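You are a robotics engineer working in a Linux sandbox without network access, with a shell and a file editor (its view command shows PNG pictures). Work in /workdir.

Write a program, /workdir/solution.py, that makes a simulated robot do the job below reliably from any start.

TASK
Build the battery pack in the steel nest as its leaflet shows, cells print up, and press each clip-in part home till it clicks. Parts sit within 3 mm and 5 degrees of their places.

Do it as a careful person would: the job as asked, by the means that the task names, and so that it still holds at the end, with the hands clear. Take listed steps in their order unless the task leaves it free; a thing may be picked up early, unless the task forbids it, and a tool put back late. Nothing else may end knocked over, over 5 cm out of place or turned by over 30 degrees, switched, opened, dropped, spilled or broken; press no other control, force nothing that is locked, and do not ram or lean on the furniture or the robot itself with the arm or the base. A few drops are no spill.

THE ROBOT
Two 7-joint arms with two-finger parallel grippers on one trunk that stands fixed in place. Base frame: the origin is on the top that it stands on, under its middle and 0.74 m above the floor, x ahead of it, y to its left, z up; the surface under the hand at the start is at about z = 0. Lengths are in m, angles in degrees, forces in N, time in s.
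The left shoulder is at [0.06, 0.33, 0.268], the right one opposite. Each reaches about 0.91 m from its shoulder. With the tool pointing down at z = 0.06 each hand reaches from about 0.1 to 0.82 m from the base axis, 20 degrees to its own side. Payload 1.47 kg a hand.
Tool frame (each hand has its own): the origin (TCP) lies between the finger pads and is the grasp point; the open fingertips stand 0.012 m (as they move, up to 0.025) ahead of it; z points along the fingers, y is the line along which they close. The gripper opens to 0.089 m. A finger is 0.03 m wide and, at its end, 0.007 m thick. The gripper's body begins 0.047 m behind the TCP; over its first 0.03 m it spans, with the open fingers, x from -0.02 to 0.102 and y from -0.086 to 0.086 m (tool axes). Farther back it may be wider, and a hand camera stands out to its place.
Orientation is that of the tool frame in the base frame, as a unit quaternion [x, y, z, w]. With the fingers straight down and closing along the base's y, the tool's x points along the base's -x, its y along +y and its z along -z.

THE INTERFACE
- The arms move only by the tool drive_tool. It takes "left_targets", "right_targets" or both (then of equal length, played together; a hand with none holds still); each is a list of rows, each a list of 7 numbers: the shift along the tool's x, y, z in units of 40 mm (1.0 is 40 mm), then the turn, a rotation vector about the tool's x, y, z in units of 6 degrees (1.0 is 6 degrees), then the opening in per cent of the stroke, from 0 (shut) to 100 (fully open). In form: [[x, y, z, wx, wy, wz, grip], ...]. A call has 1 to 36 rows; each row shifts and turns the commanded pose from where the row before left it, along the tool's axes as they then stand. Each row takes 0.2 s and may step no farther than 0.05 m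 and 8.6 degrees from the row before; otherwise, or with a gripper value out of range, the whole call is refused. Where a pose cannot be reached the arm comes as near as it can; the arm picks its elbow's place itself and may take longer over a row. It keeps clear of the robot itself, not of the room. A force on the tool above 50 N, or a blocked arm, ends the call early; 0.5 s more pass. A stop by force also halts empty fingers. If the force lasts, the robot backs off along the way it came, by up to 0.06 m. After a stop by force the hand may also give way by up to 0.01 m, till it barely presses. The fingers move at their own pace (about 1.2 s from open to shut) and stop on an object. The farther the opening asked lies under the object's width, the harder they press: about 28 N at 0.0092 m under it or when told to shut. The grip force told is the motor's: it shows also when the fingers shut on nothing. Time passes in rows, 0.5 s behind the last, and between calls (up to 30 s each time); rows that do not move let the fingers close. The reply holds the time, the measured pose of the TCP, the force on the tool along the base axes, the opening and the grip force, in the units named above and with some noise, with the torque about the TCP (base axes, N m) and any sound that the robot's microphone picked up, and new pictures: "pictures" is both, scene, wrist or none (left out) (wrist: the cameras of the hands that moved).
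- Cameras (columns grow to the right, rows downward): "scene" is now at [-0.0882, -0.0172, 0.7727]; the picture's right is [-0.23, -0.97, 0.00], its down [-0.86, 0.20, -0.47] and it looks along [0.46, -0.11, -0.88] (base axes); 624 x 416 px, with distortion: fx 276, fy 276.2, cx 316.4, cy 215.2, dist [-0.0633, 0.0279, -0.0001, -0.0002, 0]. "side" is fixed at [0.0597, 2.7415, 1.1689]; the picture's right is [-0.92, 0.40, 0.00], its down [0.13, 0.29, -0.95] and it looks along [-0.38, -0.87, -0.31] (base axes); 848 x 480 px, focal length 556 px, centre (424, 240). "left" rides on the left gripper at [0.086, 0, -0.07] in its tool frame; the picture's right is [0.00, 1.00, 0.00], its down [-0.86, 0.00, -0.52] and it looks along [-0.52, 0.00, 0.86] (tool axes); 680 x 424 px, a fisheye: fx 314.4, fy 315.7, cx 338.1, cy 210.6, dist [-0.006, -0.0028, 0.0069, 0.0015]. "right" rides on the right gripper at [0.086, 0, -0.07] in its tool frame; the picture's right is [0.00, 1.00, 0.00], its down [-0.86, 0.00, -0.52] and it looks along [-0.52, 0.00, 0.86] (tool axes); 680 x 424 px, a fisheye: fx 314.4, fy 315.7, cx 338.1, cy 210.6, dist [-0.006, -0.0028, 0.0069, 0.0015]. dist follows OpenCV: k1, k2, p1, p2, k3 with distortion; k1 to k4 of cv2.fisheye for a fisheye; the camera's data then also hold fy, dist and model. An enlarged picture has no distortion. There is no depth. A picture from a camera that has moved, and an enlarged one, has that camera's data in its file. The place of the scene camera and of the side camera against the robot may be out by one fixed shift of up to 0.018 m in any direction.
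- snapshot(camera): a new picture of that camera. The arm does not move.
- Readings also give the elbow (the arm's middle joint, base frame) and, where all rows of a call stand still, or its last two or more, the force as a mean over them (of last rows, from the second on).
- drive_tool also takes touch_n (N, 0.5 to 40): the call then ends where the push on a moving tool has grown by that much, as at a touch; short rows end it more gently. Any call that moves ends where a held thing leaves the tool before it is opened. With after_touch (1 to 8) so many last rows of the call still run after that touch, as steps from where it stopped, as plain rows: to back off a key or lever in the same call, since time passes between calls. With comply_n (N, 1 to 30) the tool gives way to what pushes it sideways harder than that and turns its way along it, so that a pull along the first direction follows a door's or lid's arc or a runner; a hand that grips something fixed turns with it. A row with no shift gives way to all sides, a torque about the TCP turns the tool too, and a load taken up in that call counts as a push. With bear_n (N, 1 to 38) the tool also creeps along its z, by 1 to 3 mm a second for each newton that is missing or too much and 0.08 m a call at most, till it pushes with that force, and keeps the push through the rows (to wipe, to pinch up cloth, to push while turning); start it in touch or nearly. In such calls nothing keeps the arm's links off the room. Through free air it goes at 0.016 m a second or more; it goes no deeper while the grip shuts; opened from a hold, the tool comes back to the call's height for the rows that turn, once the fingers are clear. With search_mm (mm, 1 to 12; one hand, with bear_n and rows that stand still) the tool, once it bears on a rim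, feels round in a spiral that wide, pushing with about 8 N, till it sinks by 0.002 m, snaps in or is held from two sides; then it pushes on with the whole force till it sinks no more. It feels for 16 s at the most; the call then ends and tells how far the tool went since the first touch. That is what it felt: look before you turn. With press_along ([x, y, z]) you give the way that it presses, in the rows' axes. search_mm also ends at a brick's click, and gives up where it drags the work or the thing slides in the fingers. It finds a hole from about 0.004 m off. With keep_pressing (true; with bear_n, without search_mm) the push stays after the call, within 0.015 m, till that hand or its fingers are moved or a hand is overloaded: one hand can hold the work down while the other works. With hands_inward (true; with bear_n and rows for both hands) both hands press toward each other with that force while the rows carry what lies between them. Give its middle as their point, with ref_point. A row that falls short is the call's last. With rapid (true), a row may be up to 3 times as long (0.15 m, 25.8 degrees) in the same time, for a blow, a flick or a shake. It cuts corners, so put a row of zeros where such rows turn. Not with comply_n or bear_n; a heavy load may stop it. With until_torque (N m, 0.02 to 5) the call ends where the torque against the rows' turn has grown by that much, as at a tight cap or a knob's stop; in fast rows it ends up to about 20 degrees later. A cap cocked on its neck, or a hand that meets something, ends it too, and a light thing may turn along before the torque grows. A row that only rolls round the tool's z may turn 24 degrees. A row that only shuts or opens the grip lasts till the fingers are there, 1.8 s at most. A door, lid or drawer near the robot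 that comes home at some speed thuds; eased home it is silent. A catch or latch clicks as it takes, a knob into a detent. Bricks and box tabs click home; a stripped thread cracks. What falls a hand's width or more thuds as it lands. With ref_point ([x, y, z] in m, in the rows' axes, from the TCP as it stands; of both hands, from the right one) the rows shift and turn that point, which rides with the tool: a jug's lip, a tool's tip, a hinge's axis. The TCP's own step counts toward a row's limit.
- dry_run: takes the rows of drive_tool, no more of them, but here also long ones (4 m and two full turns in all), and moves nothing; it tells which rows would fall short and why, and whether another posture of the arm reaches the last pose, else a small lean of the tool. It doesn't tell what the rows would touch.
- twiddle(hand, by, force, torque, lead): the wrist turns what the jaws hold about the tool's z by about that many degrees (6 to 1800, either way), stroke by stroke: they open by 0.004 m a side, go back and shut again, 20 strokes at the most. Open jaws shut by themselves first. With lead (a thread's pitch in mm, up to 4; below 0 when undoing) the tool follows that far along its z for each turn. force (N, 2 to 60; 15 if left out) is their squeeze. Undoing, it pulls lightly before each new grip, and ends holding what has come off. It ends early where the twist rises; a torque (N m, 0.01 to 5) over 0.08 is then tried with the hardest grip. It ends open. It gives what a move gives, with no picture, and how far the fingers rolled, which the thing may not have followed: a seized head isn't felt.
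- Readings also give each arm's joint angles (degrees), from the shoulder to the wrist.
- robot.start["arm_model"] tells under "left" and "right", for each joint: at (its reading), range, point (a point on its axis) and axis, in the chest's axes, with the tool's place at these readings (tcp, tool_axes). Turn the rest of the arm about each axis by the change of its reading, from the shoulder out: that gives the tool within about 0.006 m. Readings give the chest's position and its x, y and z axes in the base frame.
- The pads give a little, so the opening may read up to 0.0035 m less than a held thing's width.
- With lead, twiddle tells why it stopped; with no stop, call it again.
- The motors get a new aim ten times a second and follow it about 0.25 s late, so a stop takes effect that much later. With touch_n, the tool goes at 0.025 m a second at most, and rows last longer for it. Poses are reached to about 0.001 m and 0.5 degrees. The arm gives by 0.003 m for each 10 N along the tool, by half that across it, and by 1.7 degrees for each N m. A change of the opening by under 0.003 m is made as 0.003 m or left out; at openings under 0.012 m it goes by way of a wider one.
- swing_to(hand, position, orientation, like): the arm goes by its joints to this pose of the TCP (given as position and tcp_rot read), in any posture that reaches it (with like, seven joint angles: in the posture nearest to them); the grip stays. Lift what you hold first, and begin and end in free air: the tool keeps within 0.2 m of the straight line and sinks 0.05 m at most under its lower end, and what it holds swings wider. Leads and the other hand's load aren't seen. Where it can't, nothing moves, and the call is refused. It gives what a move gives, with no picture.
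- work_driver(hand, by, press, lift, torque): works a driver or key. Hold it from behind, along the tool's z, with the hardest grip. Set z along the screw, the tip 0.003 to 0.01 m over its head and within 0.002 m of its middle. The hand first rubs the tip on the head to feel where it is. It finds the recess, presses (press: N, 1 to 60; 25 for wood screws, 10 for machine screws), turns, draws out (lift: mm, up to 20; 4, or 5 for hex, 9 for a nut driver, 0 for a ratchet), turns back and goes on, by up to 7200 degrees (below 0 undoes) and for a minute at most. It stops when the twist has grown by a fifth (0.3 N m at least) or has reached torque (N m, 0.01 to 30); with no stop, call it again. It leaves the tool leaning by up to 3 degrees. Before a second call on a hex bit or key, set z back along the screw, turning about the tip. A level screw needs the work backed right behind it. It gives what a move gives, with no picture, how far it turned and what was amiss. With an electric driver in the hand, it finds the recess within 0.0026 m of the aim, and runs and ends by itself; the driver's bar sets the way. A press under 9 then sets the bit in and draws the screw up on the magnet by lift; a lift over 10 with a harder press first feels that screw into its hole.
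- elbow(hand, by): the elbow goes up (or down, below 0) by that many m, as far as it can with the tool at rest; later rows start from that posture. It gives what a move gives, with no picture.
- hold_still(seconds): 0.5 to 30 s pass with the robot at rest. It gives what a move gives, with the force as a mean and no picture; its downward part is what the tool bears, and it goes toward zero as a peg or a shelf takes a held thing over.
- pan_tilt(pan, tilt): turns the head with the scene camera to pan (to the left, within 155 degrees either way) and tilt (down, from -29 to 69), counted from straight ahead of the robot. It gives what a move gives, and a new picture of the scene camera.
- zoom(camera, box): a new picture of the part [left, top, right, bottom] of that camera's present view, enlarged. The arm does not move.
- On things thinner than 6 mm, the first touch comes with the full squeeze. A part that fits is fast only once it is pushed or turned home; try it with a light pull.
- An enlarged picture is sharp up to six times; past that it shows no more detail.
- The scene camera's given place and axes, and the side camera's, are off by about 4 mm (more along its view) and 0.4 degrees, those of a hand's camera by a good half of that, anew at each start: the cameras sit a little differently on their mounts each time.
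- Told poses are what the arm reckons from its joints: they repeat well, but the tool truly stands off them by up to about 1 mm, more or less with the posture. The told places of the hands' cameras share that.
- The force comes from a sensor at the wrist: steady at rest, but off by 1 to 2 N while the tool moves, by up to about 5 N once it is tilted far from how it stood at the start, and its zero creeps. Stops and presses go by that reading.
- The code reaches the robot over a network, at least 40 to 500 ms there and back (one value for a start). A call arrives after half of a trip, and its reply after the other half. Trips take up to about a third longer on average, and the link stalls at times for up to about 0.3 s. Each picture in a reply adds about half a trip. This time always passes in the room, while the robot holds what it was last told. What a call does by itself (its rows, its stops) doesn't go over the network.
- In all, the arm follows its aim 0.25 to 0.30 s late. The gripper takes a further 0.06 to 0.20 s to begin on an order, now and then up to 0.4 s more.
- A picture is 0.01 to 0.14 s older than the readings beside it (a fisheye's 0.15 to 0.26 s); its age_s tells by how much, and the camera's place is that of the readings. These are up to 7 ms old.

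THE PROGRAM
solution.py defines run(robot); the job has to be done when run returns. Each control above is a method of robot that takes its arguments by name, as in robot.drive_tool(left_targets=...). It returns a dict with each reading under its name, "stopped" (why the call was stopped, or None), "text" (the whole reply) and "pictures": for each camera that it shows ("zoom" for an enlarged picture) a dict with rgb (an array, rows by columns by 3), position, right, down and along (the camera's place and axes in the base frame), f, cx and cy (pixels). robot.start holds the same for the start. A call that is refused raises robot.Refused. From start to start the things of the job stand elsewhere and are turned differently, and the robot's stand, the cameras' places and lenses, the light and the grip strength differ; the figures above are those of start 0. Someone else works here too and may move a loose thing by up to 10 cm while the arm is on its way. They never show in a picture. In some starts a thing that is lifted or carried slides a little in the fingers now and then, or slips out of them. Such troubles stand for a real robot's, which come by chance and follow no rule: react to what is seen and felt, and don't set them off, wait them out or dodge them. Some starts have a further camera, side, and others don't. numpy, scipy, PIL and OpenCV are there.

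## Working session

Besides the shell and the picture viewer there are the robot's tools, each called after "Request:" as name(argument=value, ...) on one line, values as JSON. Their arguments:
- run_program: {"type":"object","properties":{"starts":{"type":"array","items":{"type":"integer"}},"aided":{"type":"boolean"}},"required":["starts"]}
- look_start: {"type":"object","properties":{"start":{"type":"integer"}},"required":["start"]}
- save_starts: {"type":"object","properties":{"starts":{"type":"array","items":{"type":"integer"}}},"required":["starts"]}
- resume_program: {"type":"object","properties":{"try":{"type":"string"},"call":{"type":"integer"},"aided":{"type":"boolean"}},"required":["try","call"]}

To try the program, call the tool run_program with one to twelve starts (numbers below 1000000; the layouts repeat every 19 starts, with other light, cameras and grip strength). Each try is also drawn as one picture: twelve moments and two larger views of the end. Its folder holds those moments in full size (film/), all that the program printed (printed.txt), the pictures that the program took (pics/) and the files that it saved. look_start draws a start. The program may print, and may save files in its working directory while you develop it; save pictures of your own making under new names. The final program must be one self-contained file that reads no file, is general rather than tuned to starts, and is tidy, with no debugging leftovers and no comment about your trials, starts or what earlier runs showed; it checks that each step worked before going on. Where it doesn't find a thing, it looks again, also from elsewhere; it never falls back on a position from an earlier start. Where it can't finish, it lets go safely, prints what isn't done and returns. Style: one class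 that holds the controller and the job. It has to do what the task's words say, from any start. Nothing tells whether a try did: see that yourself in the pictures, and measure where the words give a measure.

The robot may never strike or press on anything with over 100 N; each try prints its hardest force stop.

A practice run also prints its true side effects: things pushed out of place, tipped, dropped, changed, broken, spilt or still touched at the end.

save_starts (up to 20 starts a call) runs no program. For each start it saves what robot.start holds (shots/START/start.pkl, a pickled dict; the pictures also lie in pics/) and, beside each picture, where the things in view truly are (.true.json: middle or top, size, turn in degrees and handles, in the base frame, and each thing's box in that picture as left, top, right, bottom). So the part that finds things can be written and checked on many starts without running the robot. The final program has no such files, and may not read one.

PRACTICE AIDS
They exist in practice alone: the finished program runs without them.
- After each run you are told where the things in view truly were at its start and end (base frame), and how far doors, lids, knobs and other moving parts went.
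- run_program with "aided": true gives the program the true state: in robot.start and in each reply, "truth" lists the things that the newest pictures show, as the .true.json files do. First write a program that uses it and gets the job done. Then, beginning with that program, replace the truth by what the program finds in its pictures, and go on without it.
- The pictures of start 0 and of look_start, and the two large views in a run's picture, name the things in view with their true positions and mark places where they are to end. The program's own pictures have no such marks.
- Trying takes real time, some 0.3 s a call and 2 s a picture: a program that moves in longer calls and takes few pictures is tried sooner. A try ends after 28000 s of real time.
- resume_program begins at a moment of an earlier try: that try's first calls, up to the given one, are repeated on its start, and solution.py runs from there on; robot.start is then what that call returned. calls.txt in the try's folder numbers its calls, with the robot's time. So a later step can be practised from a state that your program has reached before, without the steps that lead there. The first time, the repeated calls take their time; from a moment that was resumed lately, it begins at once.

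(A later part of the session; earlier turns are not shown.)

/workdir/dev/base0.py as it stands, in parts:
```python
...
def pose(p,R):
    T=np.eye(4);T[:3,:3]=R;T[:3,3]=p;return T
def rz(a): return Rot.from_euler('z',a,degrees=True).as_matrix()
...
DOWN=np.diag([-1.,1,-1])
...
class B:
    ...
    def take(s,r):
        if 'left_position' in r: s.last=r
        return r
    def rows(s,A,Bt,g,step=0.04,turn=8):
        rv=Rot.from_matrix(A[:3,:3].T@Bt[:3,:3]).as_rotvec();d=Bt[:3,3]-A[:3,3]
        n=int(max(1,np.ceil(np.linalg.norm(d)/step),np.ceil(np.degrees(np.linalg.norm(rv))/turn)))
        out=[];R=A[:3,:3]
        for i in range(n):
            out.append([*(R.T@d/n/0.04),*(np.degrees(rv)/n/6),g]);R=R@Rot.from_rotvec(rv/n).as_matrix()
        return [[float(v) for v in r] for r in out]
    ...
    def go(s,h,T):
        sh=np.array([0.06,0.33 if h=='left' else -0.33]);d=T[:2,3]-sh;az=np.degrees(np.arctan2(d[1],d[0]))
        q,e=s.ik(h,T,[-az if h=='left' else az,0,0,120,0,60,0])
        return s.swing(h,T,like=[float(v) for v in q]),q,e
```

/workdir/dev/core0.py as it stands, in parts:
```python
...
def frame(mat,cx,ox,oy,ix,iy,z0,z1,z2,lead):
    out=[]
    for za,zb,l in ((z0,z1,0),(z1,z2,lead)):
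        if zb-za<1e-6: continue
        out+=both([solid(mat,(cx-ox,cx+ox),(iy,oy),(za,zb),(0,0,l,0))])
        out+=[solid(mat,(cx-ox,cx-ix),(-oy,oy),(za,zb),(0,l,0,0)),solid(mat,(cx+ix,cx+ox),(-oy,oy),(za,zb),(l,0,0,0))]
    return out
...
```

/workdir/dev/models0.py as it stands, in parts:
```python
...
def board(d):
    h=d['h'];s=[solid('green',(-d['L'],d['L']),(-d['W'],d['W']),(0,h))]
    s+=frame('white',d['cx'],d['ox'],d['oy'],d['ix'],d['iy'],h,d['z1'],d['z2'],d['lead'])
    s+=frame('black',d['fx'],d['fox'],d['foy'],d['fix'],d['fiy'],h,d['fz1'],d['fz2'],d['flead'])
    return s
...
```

View /workdir/shots/9/pics/000_scene.png

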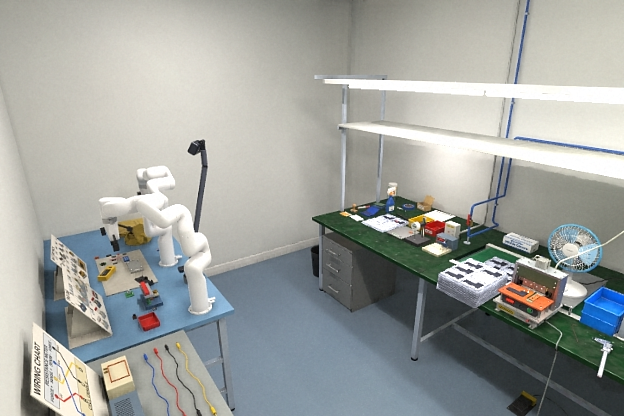

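```bash
cd /workdir; cat dev/base0.py > solution.py; cat >> solution.py <<'EOF'

def run(robot):
    np.set_printoptions(suppress=True,linewidth=200)
    b=B(robot);h='right'
    b.go('left',pose([0.3,0.35,0.3],DOWN))
    C=pose([0.4,-0.04,0.12],rz(90)@DOWN);b.go(h,C)
    def to(T,step=0.04,**kw):
        nonlocal C
        b.take(robot.drive_tool(right_targets=b.rows(C,T,100,step),**kw));C=T.copy()
    def show(tag,T0):
        A=b.T(h);print(tag,'cmd',np.round((C[:3,3]-T0[:3,3])*1e3,2),'meas',np.round((A[:3,3]-T0[:3,3])*1e3,1),np.round(Rot.from_matrix(A[:3,:3]@T0[:3,:3].T).as_rotvec(degrees=True),2),b.last['right_joint angles'])
    T0=C.copy();show('swing',T0)
    for ax in (1,2):
        for d in [0.2]*12+[-0.2]*12:
            T=C.copy();T[ax,3]+=d*1e-3;to(T);show('ramp',T0)
    for k in range(8):
        T=T0.copy();T[2,3]+=0.01;T[1,3]+=k*2e-4;to(T);T[2,3]-=0.01;to(T,0.002);show('hop',T0)
    for k in range(4):
        T=T0.copy();T[1,3]+=0.01*(-1)**k;to(T);to(T0,0.002);show('side',T0)
    for k in range(3):
        b.take(robot.hold_still(seconds=2));show('still',T0)
    z=robot.snapshot(camera='right');print(z['pictures']['right']['position'],z['pictures']['right']['right'])
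EOF
```

```text
(no output)
```

Request:
run_program(starts=[0], aided=true)

```text
start 0: the program ran to its end; ended at 102 s after 78 calls; force stops 0; side effects: none; picture: runs/007_start0/film.png
truly, at the start (base frame, m): pack chassis middle [0.26, 0.115, 0.023], turned -90.0 degrees; pack cell middle [0.242, -0.384, 0.009], turned -169.0 degrees; spacer pad middle [0.379, -0.159, 0.01], turned -165.0 degrees; pack cell middle [0.299, -0.241, 0.013], turned -90.0 degrees; protection board middle [0.447, -0.24, 0.021], turned -90.0 degrees; tab bridge middle [0.127, -0.209, 0.005], turned 111.0 degrees; terminal block middle [0.324, -0.327, 0.014], turned 154.0 degrees; fuse middle [0.411, -0.355, 0.011], turned -96.0 degrees; pack cover middle [0.437, 0.092, 0.023], turned 149.0 degrees; terminal cap middle [0.447, -0.315, 0.014], turned 17.0 degrees; pack kit board middle [0.335, -0.08, 0.008], turned -90.0 degrees; assembly nest middle [0.27, -0.08, 0.018], turned -90.0 degrees; new anvil middle [0.365, 0.25, 0.019], turned -90.0 degrees; anvil holder middle [0.365, 0.25, 0.005], turned -90.0 degrees; pack leaflet middle [0.643, -0.128, 0.133], turned -86.0 degrees; work t-shirt middle [0.134, -0.544, 0.046], its own corners (two of the hem, then the upper outer ends) [[0.092, -0.641, 0.002], [0.11, -0.61, 0.002], [0.174, -0.641, 0.031], [0.16, -0.639, 0.004]], the middle of its top edge [0.156, -0.485, 0.079], 12% lying open
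truly, at the end (base frame, m): pack chassis middle [0.26, 0.115, 0.023], turned -90.0 degrees; pack cell middle [0.242, -0.384, 0.009], turned -169.0 degrees; spacer pad middle [0.379, -0.159, 0.01], turned -165.0 degrees; pack cell middle [0.299, -0.241, 0.013], turned -90.0 degrees; protection board middle [0.447, -0.24, 0.021], turned -90.0 degrees; tab bridge middle [0.127, -0.209, 0.005], turned 111.0 degrees; terminal block middle [0.324, -0.327, 0.014], turned 154.0 degrees; fuse middle [0.411, -0.355, 0.011], turned -96.0 degrees; pack cover middle [0.437, 0.092, 0.023], turned 149.0 degrees; terminal cap middle [0.447, -0.315, 0.014], turned 17.0 degrees; pack kit board middle [0.335, -0.08, 0.008], turned -90.0 degrees; assembly nest middle [0.27, -0.08, 0.018], turned -90.0 degrees; stop bar middle [0.293, 0.4, 0.096], turned -90.0 degrees; upper die shoe middle [0.287, 0.4, 0.073], turned -90.0 degrees; pack leaflet middle [0.643, -0.128, 0.133], turned -86.0 degrees; knurled nut middle [0.242, 0.4, 0.055], turned -90.0 degrees
0.9]
ramp cmd [0.  0.  1.4] meas [ 0.2 -0.3  1.7] [-0.08 -0.08  0.  ] [37.8, 4.3, 2.7, 130.8, -0.5, 45.0, 130.9]
ramp cmd [0.  0.  1.2] meas [ 0.2 -0.3  1.7] [-0.08 -0.08  0.  ] [37.8, 4.3, 2.7, 130.8, -0.5, 45.0, 130.9]
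ramp cmd [0. 0. 1.] meas [ 0.  -0.5  0.7] [-0.08 -0.08  0.  ] [37.8, 4.4, 2.7, 130.9, -0.5, 44.8, 130.9]
ramp cmd [0.  0.  0.8] meas [ 0.  -0.4  0.8] [-0.08 -0.08  0.  ] [37.8, 4.4, 2.7, 130.9, -0.5, 44.8, 130.9]
ramp cmd [0.  0.  0.6] meas [ 0.  -0.4  0.7] [-0.08 -0.08  0.  ] [37.8, 4.4, 2.7, 130.9, -0.5, 44.8, 130.9]
ramp cmd [0.  0.  0.4] meas [ 0.  -0.4  0.7] [-0.08 -0.08  0.  ] [37.8, 4.4, 2.7, 130.9, -0.5, 44.8, 130.9]
ramp cmd [0.  0.  0.2] meas [ 0.  -0.4  0.7] [-0.08 -0.08  0.  ] [37.8, 4.4, 2.7, 130.9, -0.5, 44.8, 130.9]
ramp cmd [0. 0. 0.] meas [ 0.2 -0.3 -0.5] [-0.08 -0.08  0.  ] [37.8, 4.5, 2.7, 130.9, -0.5, 44.6, 130.9]
hop cmd [0. 0. 0.] meas [-0.1  0.   0.1] [-0.08 -0.08  0.  ] [37.7, 4.5, 2.8, 130.9, -0.5, 44.7, 130.9]
hop cmd [0.  0.2 0. ] meas [-0.1  0.4  0. ] [-0.08 -0.08  0.  ] [37.7, 4.5, 2.9, 130.8, -0.5, 44.7, 131.0]
hop cmd [0.  0.4 0. ] meas [-0.4  0.4 -0.5] [-0.08 -0.08  0.  ] [37.6, 4.5, 3.0, 130.9, -0.6, 44.6, 131.0]
hop cmd [0.  0.6 0. ] meas [-0.1  0.6 -0.4] [-0.08 -0.08  0.  ] [37.5, 4.6, 3.1, 130.8, -0.6, 44.6, 131.0]
hop cmd [0.  0.8 0. ] meas [ 0.1  1.1 -0.3] [-0.08 -0.08  0.  ] [37.5, 4.7, 3.2, 130.7, -0.6, 44.7, 131.1]
hop cmd [0. 1. 0.] meas [0.2 1.2 0.2] [-0.08 -0.08  0.  ] [37.4, 4.6, 3.2, 130.7, -0.6, 44.7, 131.1]
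hop cmd [0.  1.2 0. ] meas [-0.3  1.2 -0.3] [-0.08 -0.08  0.  ] [37.3, 4.6, 3.3, 130.8, -0.6, 44.7, 131.1]
hop cmd [0.  1.4 0. ] meas [ 0.2  1.3 -0.4] [-0.08 -0.08  0.  ] [37.3, 4.7, 3.4, 130.7, -0.6, 44.7, 131.1]
side cmd [0. 0. 0.] meas [ 0.6 -0.5  0. ] [-0.08 -0.08  0.  ] [37.1, 4.5, 3.4, 130.9, -0.6, 44.6, 130.9]
side cmd [0. 0. 0.] meas [ 0.3 -0.2 -0.2] [-0.08 -0.08  0.  ] [37.0, 4.5, 3.5, 130.8, -0.6, 44.7, 130.9]
side cmd [0. 0. 0.] meas [ 0.  -0.1 -0.5] [-0.08 -0.08  0.  ] [37.0, 4.5, 3.6, 130.9, -0.6, 44.6, 131.0]
side cmd [0. 0. 0.] meas [ 0.1 -0.2  0. ] [-0.08 -0.08  0.  ] [36.9, 4.4, 3.6, 130.9, -0.6, 44.7, 130.9]
still cmd [0. 0. 0.] meas [ 0.1 -0.3  0. ] [-0.08 -0.08  0.  ] [36.9, 4.4, 3.6, 130.9, -0.6, 44.7, 130.9]
still cmd [0. 0. 0.] meas [ 0.1 -0.3  0. ] [-0.08 -0.08  0.  ] [36.9, 4.4, 3.6, 130.9, -0.6, 44.7, 130.9]
still cmd [0. 0. 0.] meas [ 0.2 -0.3  0. ] [-0.08 -0.08  0.  ] [36.9, 4.4, 3.6, 130.9, -0.6, 44.7, 130.9]
[ 0.3992 -0.1262  0.1896] [-1.      0.0018 -0.0017]
```

```bash
cd /workdir; cut -c1-130 runs/007_start0/printed.txt | head -42
```

```text
swing cmd [0. 0. 0.] meas [-0.2 -0.4 -0.4] [-0.24 -0.08  0.16] [37.9, 4.5, 2.6, 130.9, -0.6, 44.6, 130.9]
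ramp cmd [0.  0.2 0. ] meas [ 0.1 -0.5  0. ] [-0.08 -0.08  0.  ] [37.8, 4.4, 2.7, 130.9, -0.5, 44.7, 130.9]
ramp cmd [0.  0.4 0. ] meas [ 0.4  0.7 -0.1] [-0.08 -0.08  0.  ] [37.9, 4.6, 2.7, 130.7, -0.5, 44.7, 131.0]
ramp cmd [0.  0.6 0. ] meas [ 0.5  0.6 -0.1] [-0.08 -0.08  0.  ] [37.8, 4.6, 2.7, 130.7, -0.5, 44.7, 130.9]
ramp cmd [0.  0.8 0. ] meas [ 0.5  0.6 -0.1] [-0.08 -0.08  0.  ] [37.8, 4.6, 2.7, 130.7, -0.5, 44.7, 130.9]
ramp cmd [0. 1. 0.] meas [0.5 0.6 0. ] [-0.08 -0.08  0.  ] [37.8, 4.6, 2.7, 130.7, -0.5, 44.7, 130.9]
ramp cmd [0.  1.2 0. ] meas [ 0.5  0.6 -0.1] [-0.08 -0.08  0.  ] [37.8, 4.6, 2.7, 130.7, -0.5, 44.7, 130.9]
ramp cmd [0.  1.4 0. ] meas [-0.5  2.1 -0.1] [-0.08 -0.08  0.  ] [38.0, 4.6, 2.8, 130.7, -0.5, 44.7, 131.2]
ramp cmd [0.  1.6 0. ] meas [-0.4  1.9 -0.1] [-0.08 -0.08  0.  ] [37.9, 4.6, 2.8, 130.7, -0.5, 44.7, 131.1]
ramp cmd [0.  1.8 0. ] meas [-0.4  1.9 -0.1] [-0.08 -0.08  0.  ] [37.9, 4.6, 2.8, 130.7, -0.5, 44.7, 131.1]
ramp cmd [0. 2. 0.] meas [-0.4  1.9 -0.1] [-0.08 -0.08  0.  ] [37.9, 4.6, 2.8, 130.7, -0.5, 44.7, 131.1]
ramp cmd [0.  2.2 0. ] meas [-0.4  1.9 -0.1] [-0.08 -0.08  0.  ] [37.9, 4.6, 2.8, 130.7, -0.5, 44.7, 131.1]
ramp cmd [0.  2.4 0. ] meas [-0.4  1.9 -0.1] [-0.08 -0.08  0.  ] [37.9, 4.6, 2.8, 130.7, -0.5, 44.7, 131.1]
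ramp cmd [0.  2.2 0. ] meas [-0.4  1.9 -0.1] [-0.08 -0.08  0.  ] [37.9, 4.6, 2.8, 130.7, -0.5, 44.7, 131.1]
ramp cmd [0. 2. 0.] meas [-0.4  1.9 -0.1] [-0.08 -0.08  0.  ] [37.9, 4.6, 2.8, 130.7, -0.5, 44.7, 131.1]
ramp cmd [0.  1.8 0. ] meas [-0.4  1.9 -0.1] [-0.08 -0.08  0.  ] [37.9, 4.6, 2.8, 130.7, -0.5, 44.7, 131.1]
ramp cmd [0.  1.6 0. ] meas [-0.4  1.9 -0.1] [-0.08 -0.08  0.  ] [37.9, 4.6, 2.8, 130.7, -0.5, 44.7, 131.1]
ramp cmd [0.  1.4 0. ] meas [-0.4  1.9 -0.1] [-0.08 -0.08  0.  ] [37.9, 4.6, 2.8, 130.7, -0.5, 44.7, 131.1]
ramp cmd [0.  1.2 0. ] meas [-0.4  1.9 -0.1] [-0.08 -0.08  0.  ] [37.9, 4.6, 2.8, 130.7, -0.5, 44.7, 131.1]
ramp cmd [0. 1. 0.] meas [ 0.5  0.6 -0.1] [-0.08 -0.08  0.  ] [37.8, 4.6, 2.7, 130.8, -0.5, 44.7, 130.9]
ramp cmd [0.  0.8 0. ] meas [ 0.5  0.7 -0.1] [-0.08 -0.08  0.  ] [37.8, 4.6, 2.7, 130.7, -0.5, 44.7, 131.0]
ramp cmd [0.  0.6 0. ] meas [ 0.4  0.7 -0.1] [-0.08 -0.08  0.  ] [37.8, 4.6, 2.7, 130.7, -0.5, 44.7, 131.0]
ramp cmd [0.  0.4 0. ] meas [ 0.4  0.7 -0.1] [-0.08 -0.08  0.  ] [37.8, 4.6, 2.7, 130.7, -0.5, 44.7, 131.0]
ramp cmd [0.  0.2 0. ] meas [ 0.4  0.7 -0.1] [-0.08 -0.08  0.  ] [37.8, 4.6, 2.7, 130.8, -0.5, 44.7, 131.0]
ramp cmd [0. 0. 0.] meas [ 0.  -0.7  0. ] [-0.08 -0.08  0.  ] [37.8, 4.5, 2.7, 130.9, -0.5, 44.6, 130.9]
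ramp cmd [0.  0.  0.2] meas [ 0.  -0.6 -0.1] [-0.08 -0.08  0.  ] [37.8, 4.5, 2.7, 130.9, -0.5, 44.6, 130.9]
ramp cmd [0.  0.  0.4] meas [ 0.  -0.5  0. ] [-0.08 -0.08  0.  ] [37.8, 4.5, 2.7, 130.9, -0.5, 44.6, 130.9]
ramp cmd [0.  0.  0.6] meas [ 0.2 -0.3  1.1] [-0.08 -0.08  0.  ] [37.8, 4.3, 2.7, 130.9, -0.5, 44.8, 130.9]
ramp cmd [0.  0.  0.8] meas [ 0.2 -0.3  1. ] [-0.08 -0.08  0.  ] [37.8, 4.4, 2.7, 130.9, -0.5, 44.8, 130.9]
ramp cmd [0. 0. 1.] meas [ 0.2 -0.3  1. ] [-0.08 -0.08  0.  ] [37.8, 4.4, 2.7, 130.9, -0.5, 44.8, 130.9]
ramp cmd [0.  0.  1.2] meas [ 0.2 -0.3  1. ] [-0.08 -0.08  0.  ] [37.8, 4.4, 2.7, 130.9, -0.5, 44.8, 130.9]
ramp cmd [0.  0.  1.4] meas [ 0.2 -0.4  1. ] [-0.08 -0.08  0.  ] [37.8, 4.4, 2.7, 130.9, -0.5, 44.8, 130.9]
ramp cmd [0.  0.  1.6] meas [ 0.2 -0.3  1.8] [-0.08 -0.08  0.  ] [37.8, 4.2, 2.7, 130.8, -0.5, 45.0, 130.9]
ramp cmd [0.  0.  1.8] meas [ 0.2 -0.3  1.7] [-0.08 -0.08  0.  ] [37.8, 4.3, 2.7, 130.8, -0.5, 45.0, 130.9]
ramp cmd [0. 0. 2.] meas [ 0.2 -0.4  1.7] [-0.08 -0.08  0.  ] [37.8, 4.3, 2.7, 130.8, -0.5, 45.0, 130.9]
ramp cmd [0.  0.  2.2] meas [ 0.2 -0.4  1.7] [-0.08 -0.08  0.  ] [37.8, 4.3, 2.7, 130.8, -0.5, 45.0, 130.9]
ramp cmd [0.  0.  2.4] meas [ 0.2 -0.3  1.7] [-0.08 -0.08  0.  ] [37.8, 4.3, 2.7, 130.8, -0.5, 45.0, 130.9]
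ramp cmd [0.  0.  2.2] meas [ 0.2 -0.3  1.7] [-0.08 -0.08  0.  ] [37.8, 4.3, 2.7, 130.8, -0.5, 45.0, 130.9]
ramp cmd [0. 0. 2.] meas [ 0.2 -0.3  1.7] [-0.08 -0.08  0.  ] [37.8, 4.3, 2.7, 130.8, -0.5, 45.0, 130.9]
ramp cmd [0.  0.  1.8] meas [ 0.2 -0.3  1.7] [-0.08 -0.08  0.  ] [37.8, 4.3, 2.7, 130.8, -0.5, 45.0, 130.9]
ramp cmd [0.  0.  1.6] meas [ 0.2 -0.3  1.7] [-0.08 -0.08  0.  ] [37.8, 4.3, 2.7, 130.8, -0.5, 45.0, 130.9]
ramp cmd [0.  0.  1.4] meas [ 0.2 -0.3  1.7] [-0.08 -0.08  0.  ] [37.8, 4.3, 2.7, 130.8, -0.5, 45.0, 130.9]
```

```bash
mkdir -p /workdir/dev/src; cd /workdir/dev/src
cat > 00_geometry.py <<'EOF'
"""Builds the battery pack in its steel nest, as the leaflet shows.

Every part is found and measured with the hand cameras, by matching its drawing against the edges
and colours in the pictures. A planner picks a grip that is clear both where the part lies and
where it goes; a part that lies wrong is first stood up on the kit board. Each part is looked at
again in the hand and in its seat, and the clip-in parts are pressed home with the shut fingertips.

Lengths are in mm, angles in degrees, forces in N. A pose is a 4 x 4 matrix.
"""
import itertools
from types import SimpleNamespace as Record

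import cv2
import numpy as np
from numpy.linalg import inv, norm
from scipy.spatial.transform import Rotation

# ---------------------------------------------------------------------------------- geometry

X, Y, Z = np.eye(3)
HANDS = ("right", "left")


def pose(at=(0, 0, 0), turn=(0, 0, 0)):
    """A pose from a place and either a rotation vector or a rotation matrix."""
    result = np.eye(4)
    result[:3, 3] = at
    result[:3, :3] = turn if np.ndim(turn) == 2 else Rotation.from_rotvec(turn, degrees=True).as_matrix()
    return result


def carry(poses, points):
    """The points as one pose, or each of a stack of poses, carries them."""
    return points @ np.swapaxes(poses[..., :3, :3], -1, -2) + poses[..., None, :3, 3]


def shifted(poses, by):
    result = poses.copy()
    result[..., :3, 3] += by
    return result


def turn_between(a, b):
    """The rotation vector from pose a to pose b, in a's axes."""
    return Rotation.from_matrix(a[:3, :3].T @ b[:3, :3]).as_rotvec(degrees=True)


def blend(a, b, share):
    return shifted(a, share * (b[:3, 3] - a[:3, 3])) @ pose(turn=share * turn_between(a, b))


def unit(vectors):
    return vectors / (norm(vectors, axis=-1, keepdims=True) + 1e-12)


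def angle_between(a, b):
    return np.degrees(np.arccos(np.clip(np.sum(unit(a) * unit(b), axis=-1), -1, 1)))


def spaced(low, high, step):
    """Evenly spaced values from low to high, both included, at most step apart."""
    return np.linspace(low, high, int(np.ceil(abs(high - low) / step - 1e-9)) + 1)


def lattice(*axes):
    return np.array(list(itertools.product(*axes)), float)


POINTING_DOWN = pose(turn=180 * Y)

EOF
cat > 10_shapes.py <<'EOF'
# ------------------------------------------------------------------------------------ shapes
# A shape is a list of six-sided solids. Each part is drawn as it sits in the pack: the origin is
# under its middle, x points to the pack's terminal end and z up.

FACES = np.array([[0, 2, 3, 1], [4, 5, 7, 6], [0, 1, 5, 4], [2, 6, 7, 3], [0, 4, 6, 2], [1, 3, 7, 5]])
EDGES = [(*sorted(set(FACES[i]) & set(FACES[j])), i, j)
         for i, j in itertools.combinations(range(6), 2) if set(FACES[i]) & set(FACES[j])]


def solid(colour, x, y, z, taper=0.0, bevel=0.0):
    """A box from its three ranges; one number stands for a range about zero.

    taper draws the top in: on all sides, or by (low x, high x, low y, high y).
    """
    x, y, z = (r if np.ndim(r) else (-r, r) for r in (x, y, z))
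    corners = lattice(z, y, x)[:, ::-1].copy()
    x0, x1, y0, y1 = np.broadcast_to(taper, 4)
    corners[4:, :2] += [[x0, y0], [-x1, y0], [x0, -y1], [-x1, -y1]]
    return [Record(colour=colour, corners=corners, bevel=bevel)]


def placed(solids, where):
    return [Record(colour=s.colour, corners=carry(where, s.corners), bevel=s.bevel) for s in solids]


def paired(solids, axis=1):
    """The solids together with their mirror images along the axis."""
    flip = 1 - 2 * np.eye(3)[axis]
    order = np.arange(8) ^ (1 << axis)
    return solids + [Record(colour=s.colour, corners=s.corners[order] * flip, bevel=s.bevel) for s in solids]


def post(colour, x, y, z, taper):
    """A box whose top, between the last two heights, is drawn in."""
    return solid(colour, x, y, z[:2]) + solid(colour, x, y, z[1:], taper)


def socket(colour, at, outer, inner, z, lead_in):
    """Four walls round a hole that widens between the last two heights."""
    sides = post(colour, outer[0], (inner[1], outer[1]), z, (0, 0, lead_in, 0))
    ends = post(colour, (inner[0], outer[0]), outer[1], z, (lead_in, 0, 0, 0))
    return placed(paired(sides) + paired(ends, 0), pose((*at, 0)))


DRAWINGS = {
    "nest": solid("steel", 88, 41.8, (3, 15), bevel=0.6)
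    + paired(post("white", (73.7, 81.2), 18, (15, 17.5, 20.3), 1.45), 0)
    + paired(paired(post("white", (48.2, 68.2), (27.55, 35.1), (15, 17.5, 20.3), 1.45), 0)),
    "kit board": solid("beige", 280, (-85, 215), (-8, 0)),
    "holders": socket("grey", (250, 97), (10, 15), (6.6, 11.6), (0, 4, 6), 1.2)
    + socket("grey", (250, 25.7), (6, 12.7), (0.9, 7.6), (0, 4.6, 6.6), 1.2)
    + solid("grey", (130, 135), (87, 112), (0, 8)) + solid("grey", (185, 190), (87, 112), (0, 8))
    + solid("grey", (145, 175), (163, 191), (0, 8)),
    "chassis": solid("black", 73.1, 26.95, (0, 7.75), bevel=0.6)
    + paired(post("black", (-66.9, -54.1), (18.64, 24.06), (7.75, 27.9, 29.9), 1.17)
             + post("black", (-1.95, 10.7), (18.64, 24.06), (7.75, 27.9, 29.9), 1.17)
             + post("black", (10.65, 14.1), (12.05, 24.06), (7.75, 27.9, 29.9), 1.0)
             + post("black", (66.8, 70.5), (21, 24.06), (7.75, 13.9, 15.8), 1.0))
    + post("black", (-69.1, -66.7), 24.06, (7.75, 27.9, 29.9), 1.0)
    + socket("black", (22.35, 0), (7.8, 16.8), (5.3, 14.35), (7.75, 9.8, 11.3), 0.94),
    "protection board": solid("green", 16.95, 20.4, (0, 1.35))
    + socket("white", (8, 0), (8.8, 13.8), (6.23, 11.24), (1.35, 4.5, 6), 1.03)
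    + socket("black", (-9, 0), (4.44, 10.85), (1.08, 7.47), (1.35, 8, 10), 1.25),
    "cell": solid("blue", 38.1, 17.8, (0, 10.35), bevel=1.2)
    + solid("amber", (31.1, 37.2), 17, (10.35, 10.45))
    + paired(solid("steel", (38.1, 44.4), (3.95, 9.2), (4.65, 4.95))),
    "spacer pad": solid("pink", 38, 18, (0, 4.5), bevel=0.3),
    "tab bridge": solid("white", 4.08, 12.88, (0, 1.3), -0.8) + solid("white", 4.88, 13.68, (1.3, 22.5))
    + paired(solid("copper", (-4.85, -0.4), (3.4, 9.25), (22.5, 22.6))),
    "terminal block": solid("black", 5.1, 10.1, (0, 1.3), -0.9) + post("black", 6, 11, (1.3, 31.6, 33.5), 1.26)
    + paired(solid("gold", 3.6, (0.5, 3.9), (33.5, 33.6)) + solid("gold", 3.6, (4.9, 8.3), (33.5, 33.6))),
    "fuse": solid("red", 2.45, 9.47, (6.6, 18.5), bevel=0.5) + paired(solid("steel", 0.4, (2, 7.2), (0, 6.6))),
    "cover": paired(solid("yellow", 73.1, (24.5, 26.95), (0, 26.8)) + solid("yellow", 73.1, (11.6, 26.95), (26.8, 29.3)))
    + paired(solid("yellow", (70.7, 73.1), 26.95, (0, 26.8)), 0)
    + solid("yellow", (-73.1, 49.5), 26.95, (26.8, 29.3)) + solid("yellow", (62.8, 73.1), 26.95, (26.8, 29.3))
    + solid("black", (-61, 28.8), 19.75, (29.3, 29.45)),
    "terminal cap": solid("orange", 9.05, 14.05, (8, 10.85))
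    + paired(solid("orange", 9.05, (11.3, 14.05), (0, 8))) + paired(solid("orange", (6.3, 9.05), 14.05, (0, 8)), 0),
}


def planes_of(solids):
    """The outward planes of the solids' faces: solid, face, (normal, offset)."""
    quads = np.array([s.corners for s in solids])[:, FACES]
    normals = unit(np.cross(quads[:, :, 2] - quads[:, :, 0], quads[:, :, 3] - quads[:, :, 1]))
    return np.dstack([normals, -np.sum(normals * quads.mean(2), axis=2)])


def heights_over(planes, points):
    return (points @ planes[..., :3].reshape(-1, 3).T + planes[..., 3].ravel()).reshape(len(points), *planes.shape[:2])


def inside(planes, points):
    return (heights_over(planes, points).max(2) < 0).any(1)


def hidden(planes, points, eye):
    """Which of the points one of the solids hides from the eye."""
    start = heights_over(planes, points) + 0.02
    slope = heights_over(planes, eye[None]) + 0.02 - start
    crossing = -start / np.where(np.abs(slope) < 1e-9, 1e-9, slope)
    enter = np.where(slope < 0, crossing, 0).max(2, initial=0)
    leave = np.where(slope >= 0, crossing, 1).min(2, initial=1)
    return (enter < leave - 1e-4).any(1)


def edge_samples(solids, planes, step):
    """Points along the edges that show, with the edge's direction and its two faces' normals."""
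    rows = []
    for body, faces in zip(solids, planes):
        for a, b, i, j in EDGES:
            along = body.corners[b] - body.corners[a]
            count = max(1, round(norm(along) / step)) if norm(along) > 1.4 else 0
            rows += [[*(body.corners[a] + along * (k + 0.5) / count), *unit(along), *faces[i, :3], *faces[j, :3], body.bevel]
                     for k in range(count)]
    rows = np.array(rows)
    points, along, first, second = (rows[:, k:k + 3] for k in (0, 3, 6, 9))
    buried, seam = True, False
    for own, other in ((first, second), (second, first)):
        inward = np.cross(along, own)
        inward *= -np.sign(np.sum(inward * other, axis=1))[:, None]
        covered = inside(planes, points + 0.2 * inward + 0.1 * own)
        goes_on = inside(planes, points - 0.2 * inward - 0.03 * own) & ~inside(planes, points - 0.2 * inward + 0.03 * own)
        buried, seam = buried & covered, seam | (goes_on & ~covered)
    rows = rows[~(buried | seam)]
    return Record(points=rows[:, :3], along=rows[:, 3:6], first=rows[:, 6:9], second=rows[:, 9:12], bevel=rows[:, 12:])


def face_samples(solids, planes, step):
    """Points spread over the faces that show, with their normals, colours and areas."""
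    points, normals, colours, areas = [], [], [], []
    for body, faces in zip(solids, planes):
        for (a, b, c, d), plane in zip(body.corners[FACES], faces):
            sides = norm(b - a), norm(d - a)
            if min(sides) < 1.2:
                continue
            shares = lattice(*[(np.arange(n) + 0.5) / n for n in (max(2, round(side / step)) for side in sides)])
            for u, v in shares:
                points.append((1 - v) * ((1 - u) * a + u * b) + v * ((1 - u) * d + u * c))
                normals.append(plane[:3])
                colours.append(body.colour)
                areas.append(sides[0] * sides[1] / len(shares))
    points, normals, colours, areas = map(np.array, (points, normals, colours, areas))
    show = ~inside(planes, points + 0.05 * normals)
    return Record(points=points[show], normals=normals[show], colours=colours[show], areas=areas[show])


def shape_of(solids):
    corners = np.concatenate([s.corners for s in solids])
    low, high = corners.min(0), corners.max(0)
    size, planes = norm(high - low), planes_of(solids)
    return Record(solids=solids, planes=planes, corners=corners, low=low, high=high, middle=(low + high) / 2, size=size,
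                  edges=edge_samples(solids, planes, size / 45), faces=face_samples(solids, planes, size / 18))


# The hand, in its tool frame.

FINGER_HALF_WIDTH = 16.0
FULL_OPENING = 88.9
HAND_BODY = (solid("white", 27, 52, (-100, -47)) + solid("white", 38, 50, (-170, -100))
             + solid("black", (-62, -35), 18, (-127, -82)) + solid("black", (68, 108), 24, (-106, -65))
             + solid("white", 48, 48, (-290, -170)))


def finger_reach(opening):
    """How far the fingertips stand ahead of the tool's origin."""
    return 24.8 - 55 * (1 - np.sqrt(1 - ((opening / 2 - 9) / 55) ** 2))


def finger_solids(opening):
    side, tip = opening / 2, finger_reach(opening)
    return paired(solid("black", FINGER_HALF_WIDTH, (side, side + 7), (tip - 41, tip))
                  + solid("black", 7.5, (side + 7, side + 12.5), (tip - 41, tip - 10))
                  + solid("black", 14, (side - 1, side + 46), (-60, tip - 41), (0, 0, 0, 26)))


def wire_points(solids, step):
    """Points along all edges of the solids."""
    return np.concatenate([np.linspace(s.corners[a], s.corners[b], int(norm(s.corners[b] - s.corners[a]) / step) + 2)
                           for s in solids for a, b, _, _ in EDGES])


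EOF
cd /workdir; python3 - <<'EOF'
import time
src=open('dev/src/00_geometry.py').read()+open('dev/src/10_shapes.py').read()
exec(src)
for k,v in DRAWINGS.items():
    t=time.time();s=shape_of(v);print(k,len(v),len(s.edges.points),len(s.faces.points),round(s.size),round(time.time()-t,3))
print(len(wire_points(HAND_BODY,15)),len(wire_points(finger_solids(30),3)))
EOF
```

```text
nest 13 660 588 196 0.016
kit board 1 248 352 635 0.005
holders 19 332 376 221 0.014
chassis 27 916 778 159 0.033
protection board 17 1020 926 54 0.034
cell 4 372 321 90 0.007
spacer pad 1 248 352 84 0.005
tab bridge 4 560 545 37 0.011
terminal block 7 768 540 42 0.014
fuse 3 400 376 27 0.007
cover 9 792 906 159 0.026
terminal cap 5 544 794 35 0.019
360 752
```

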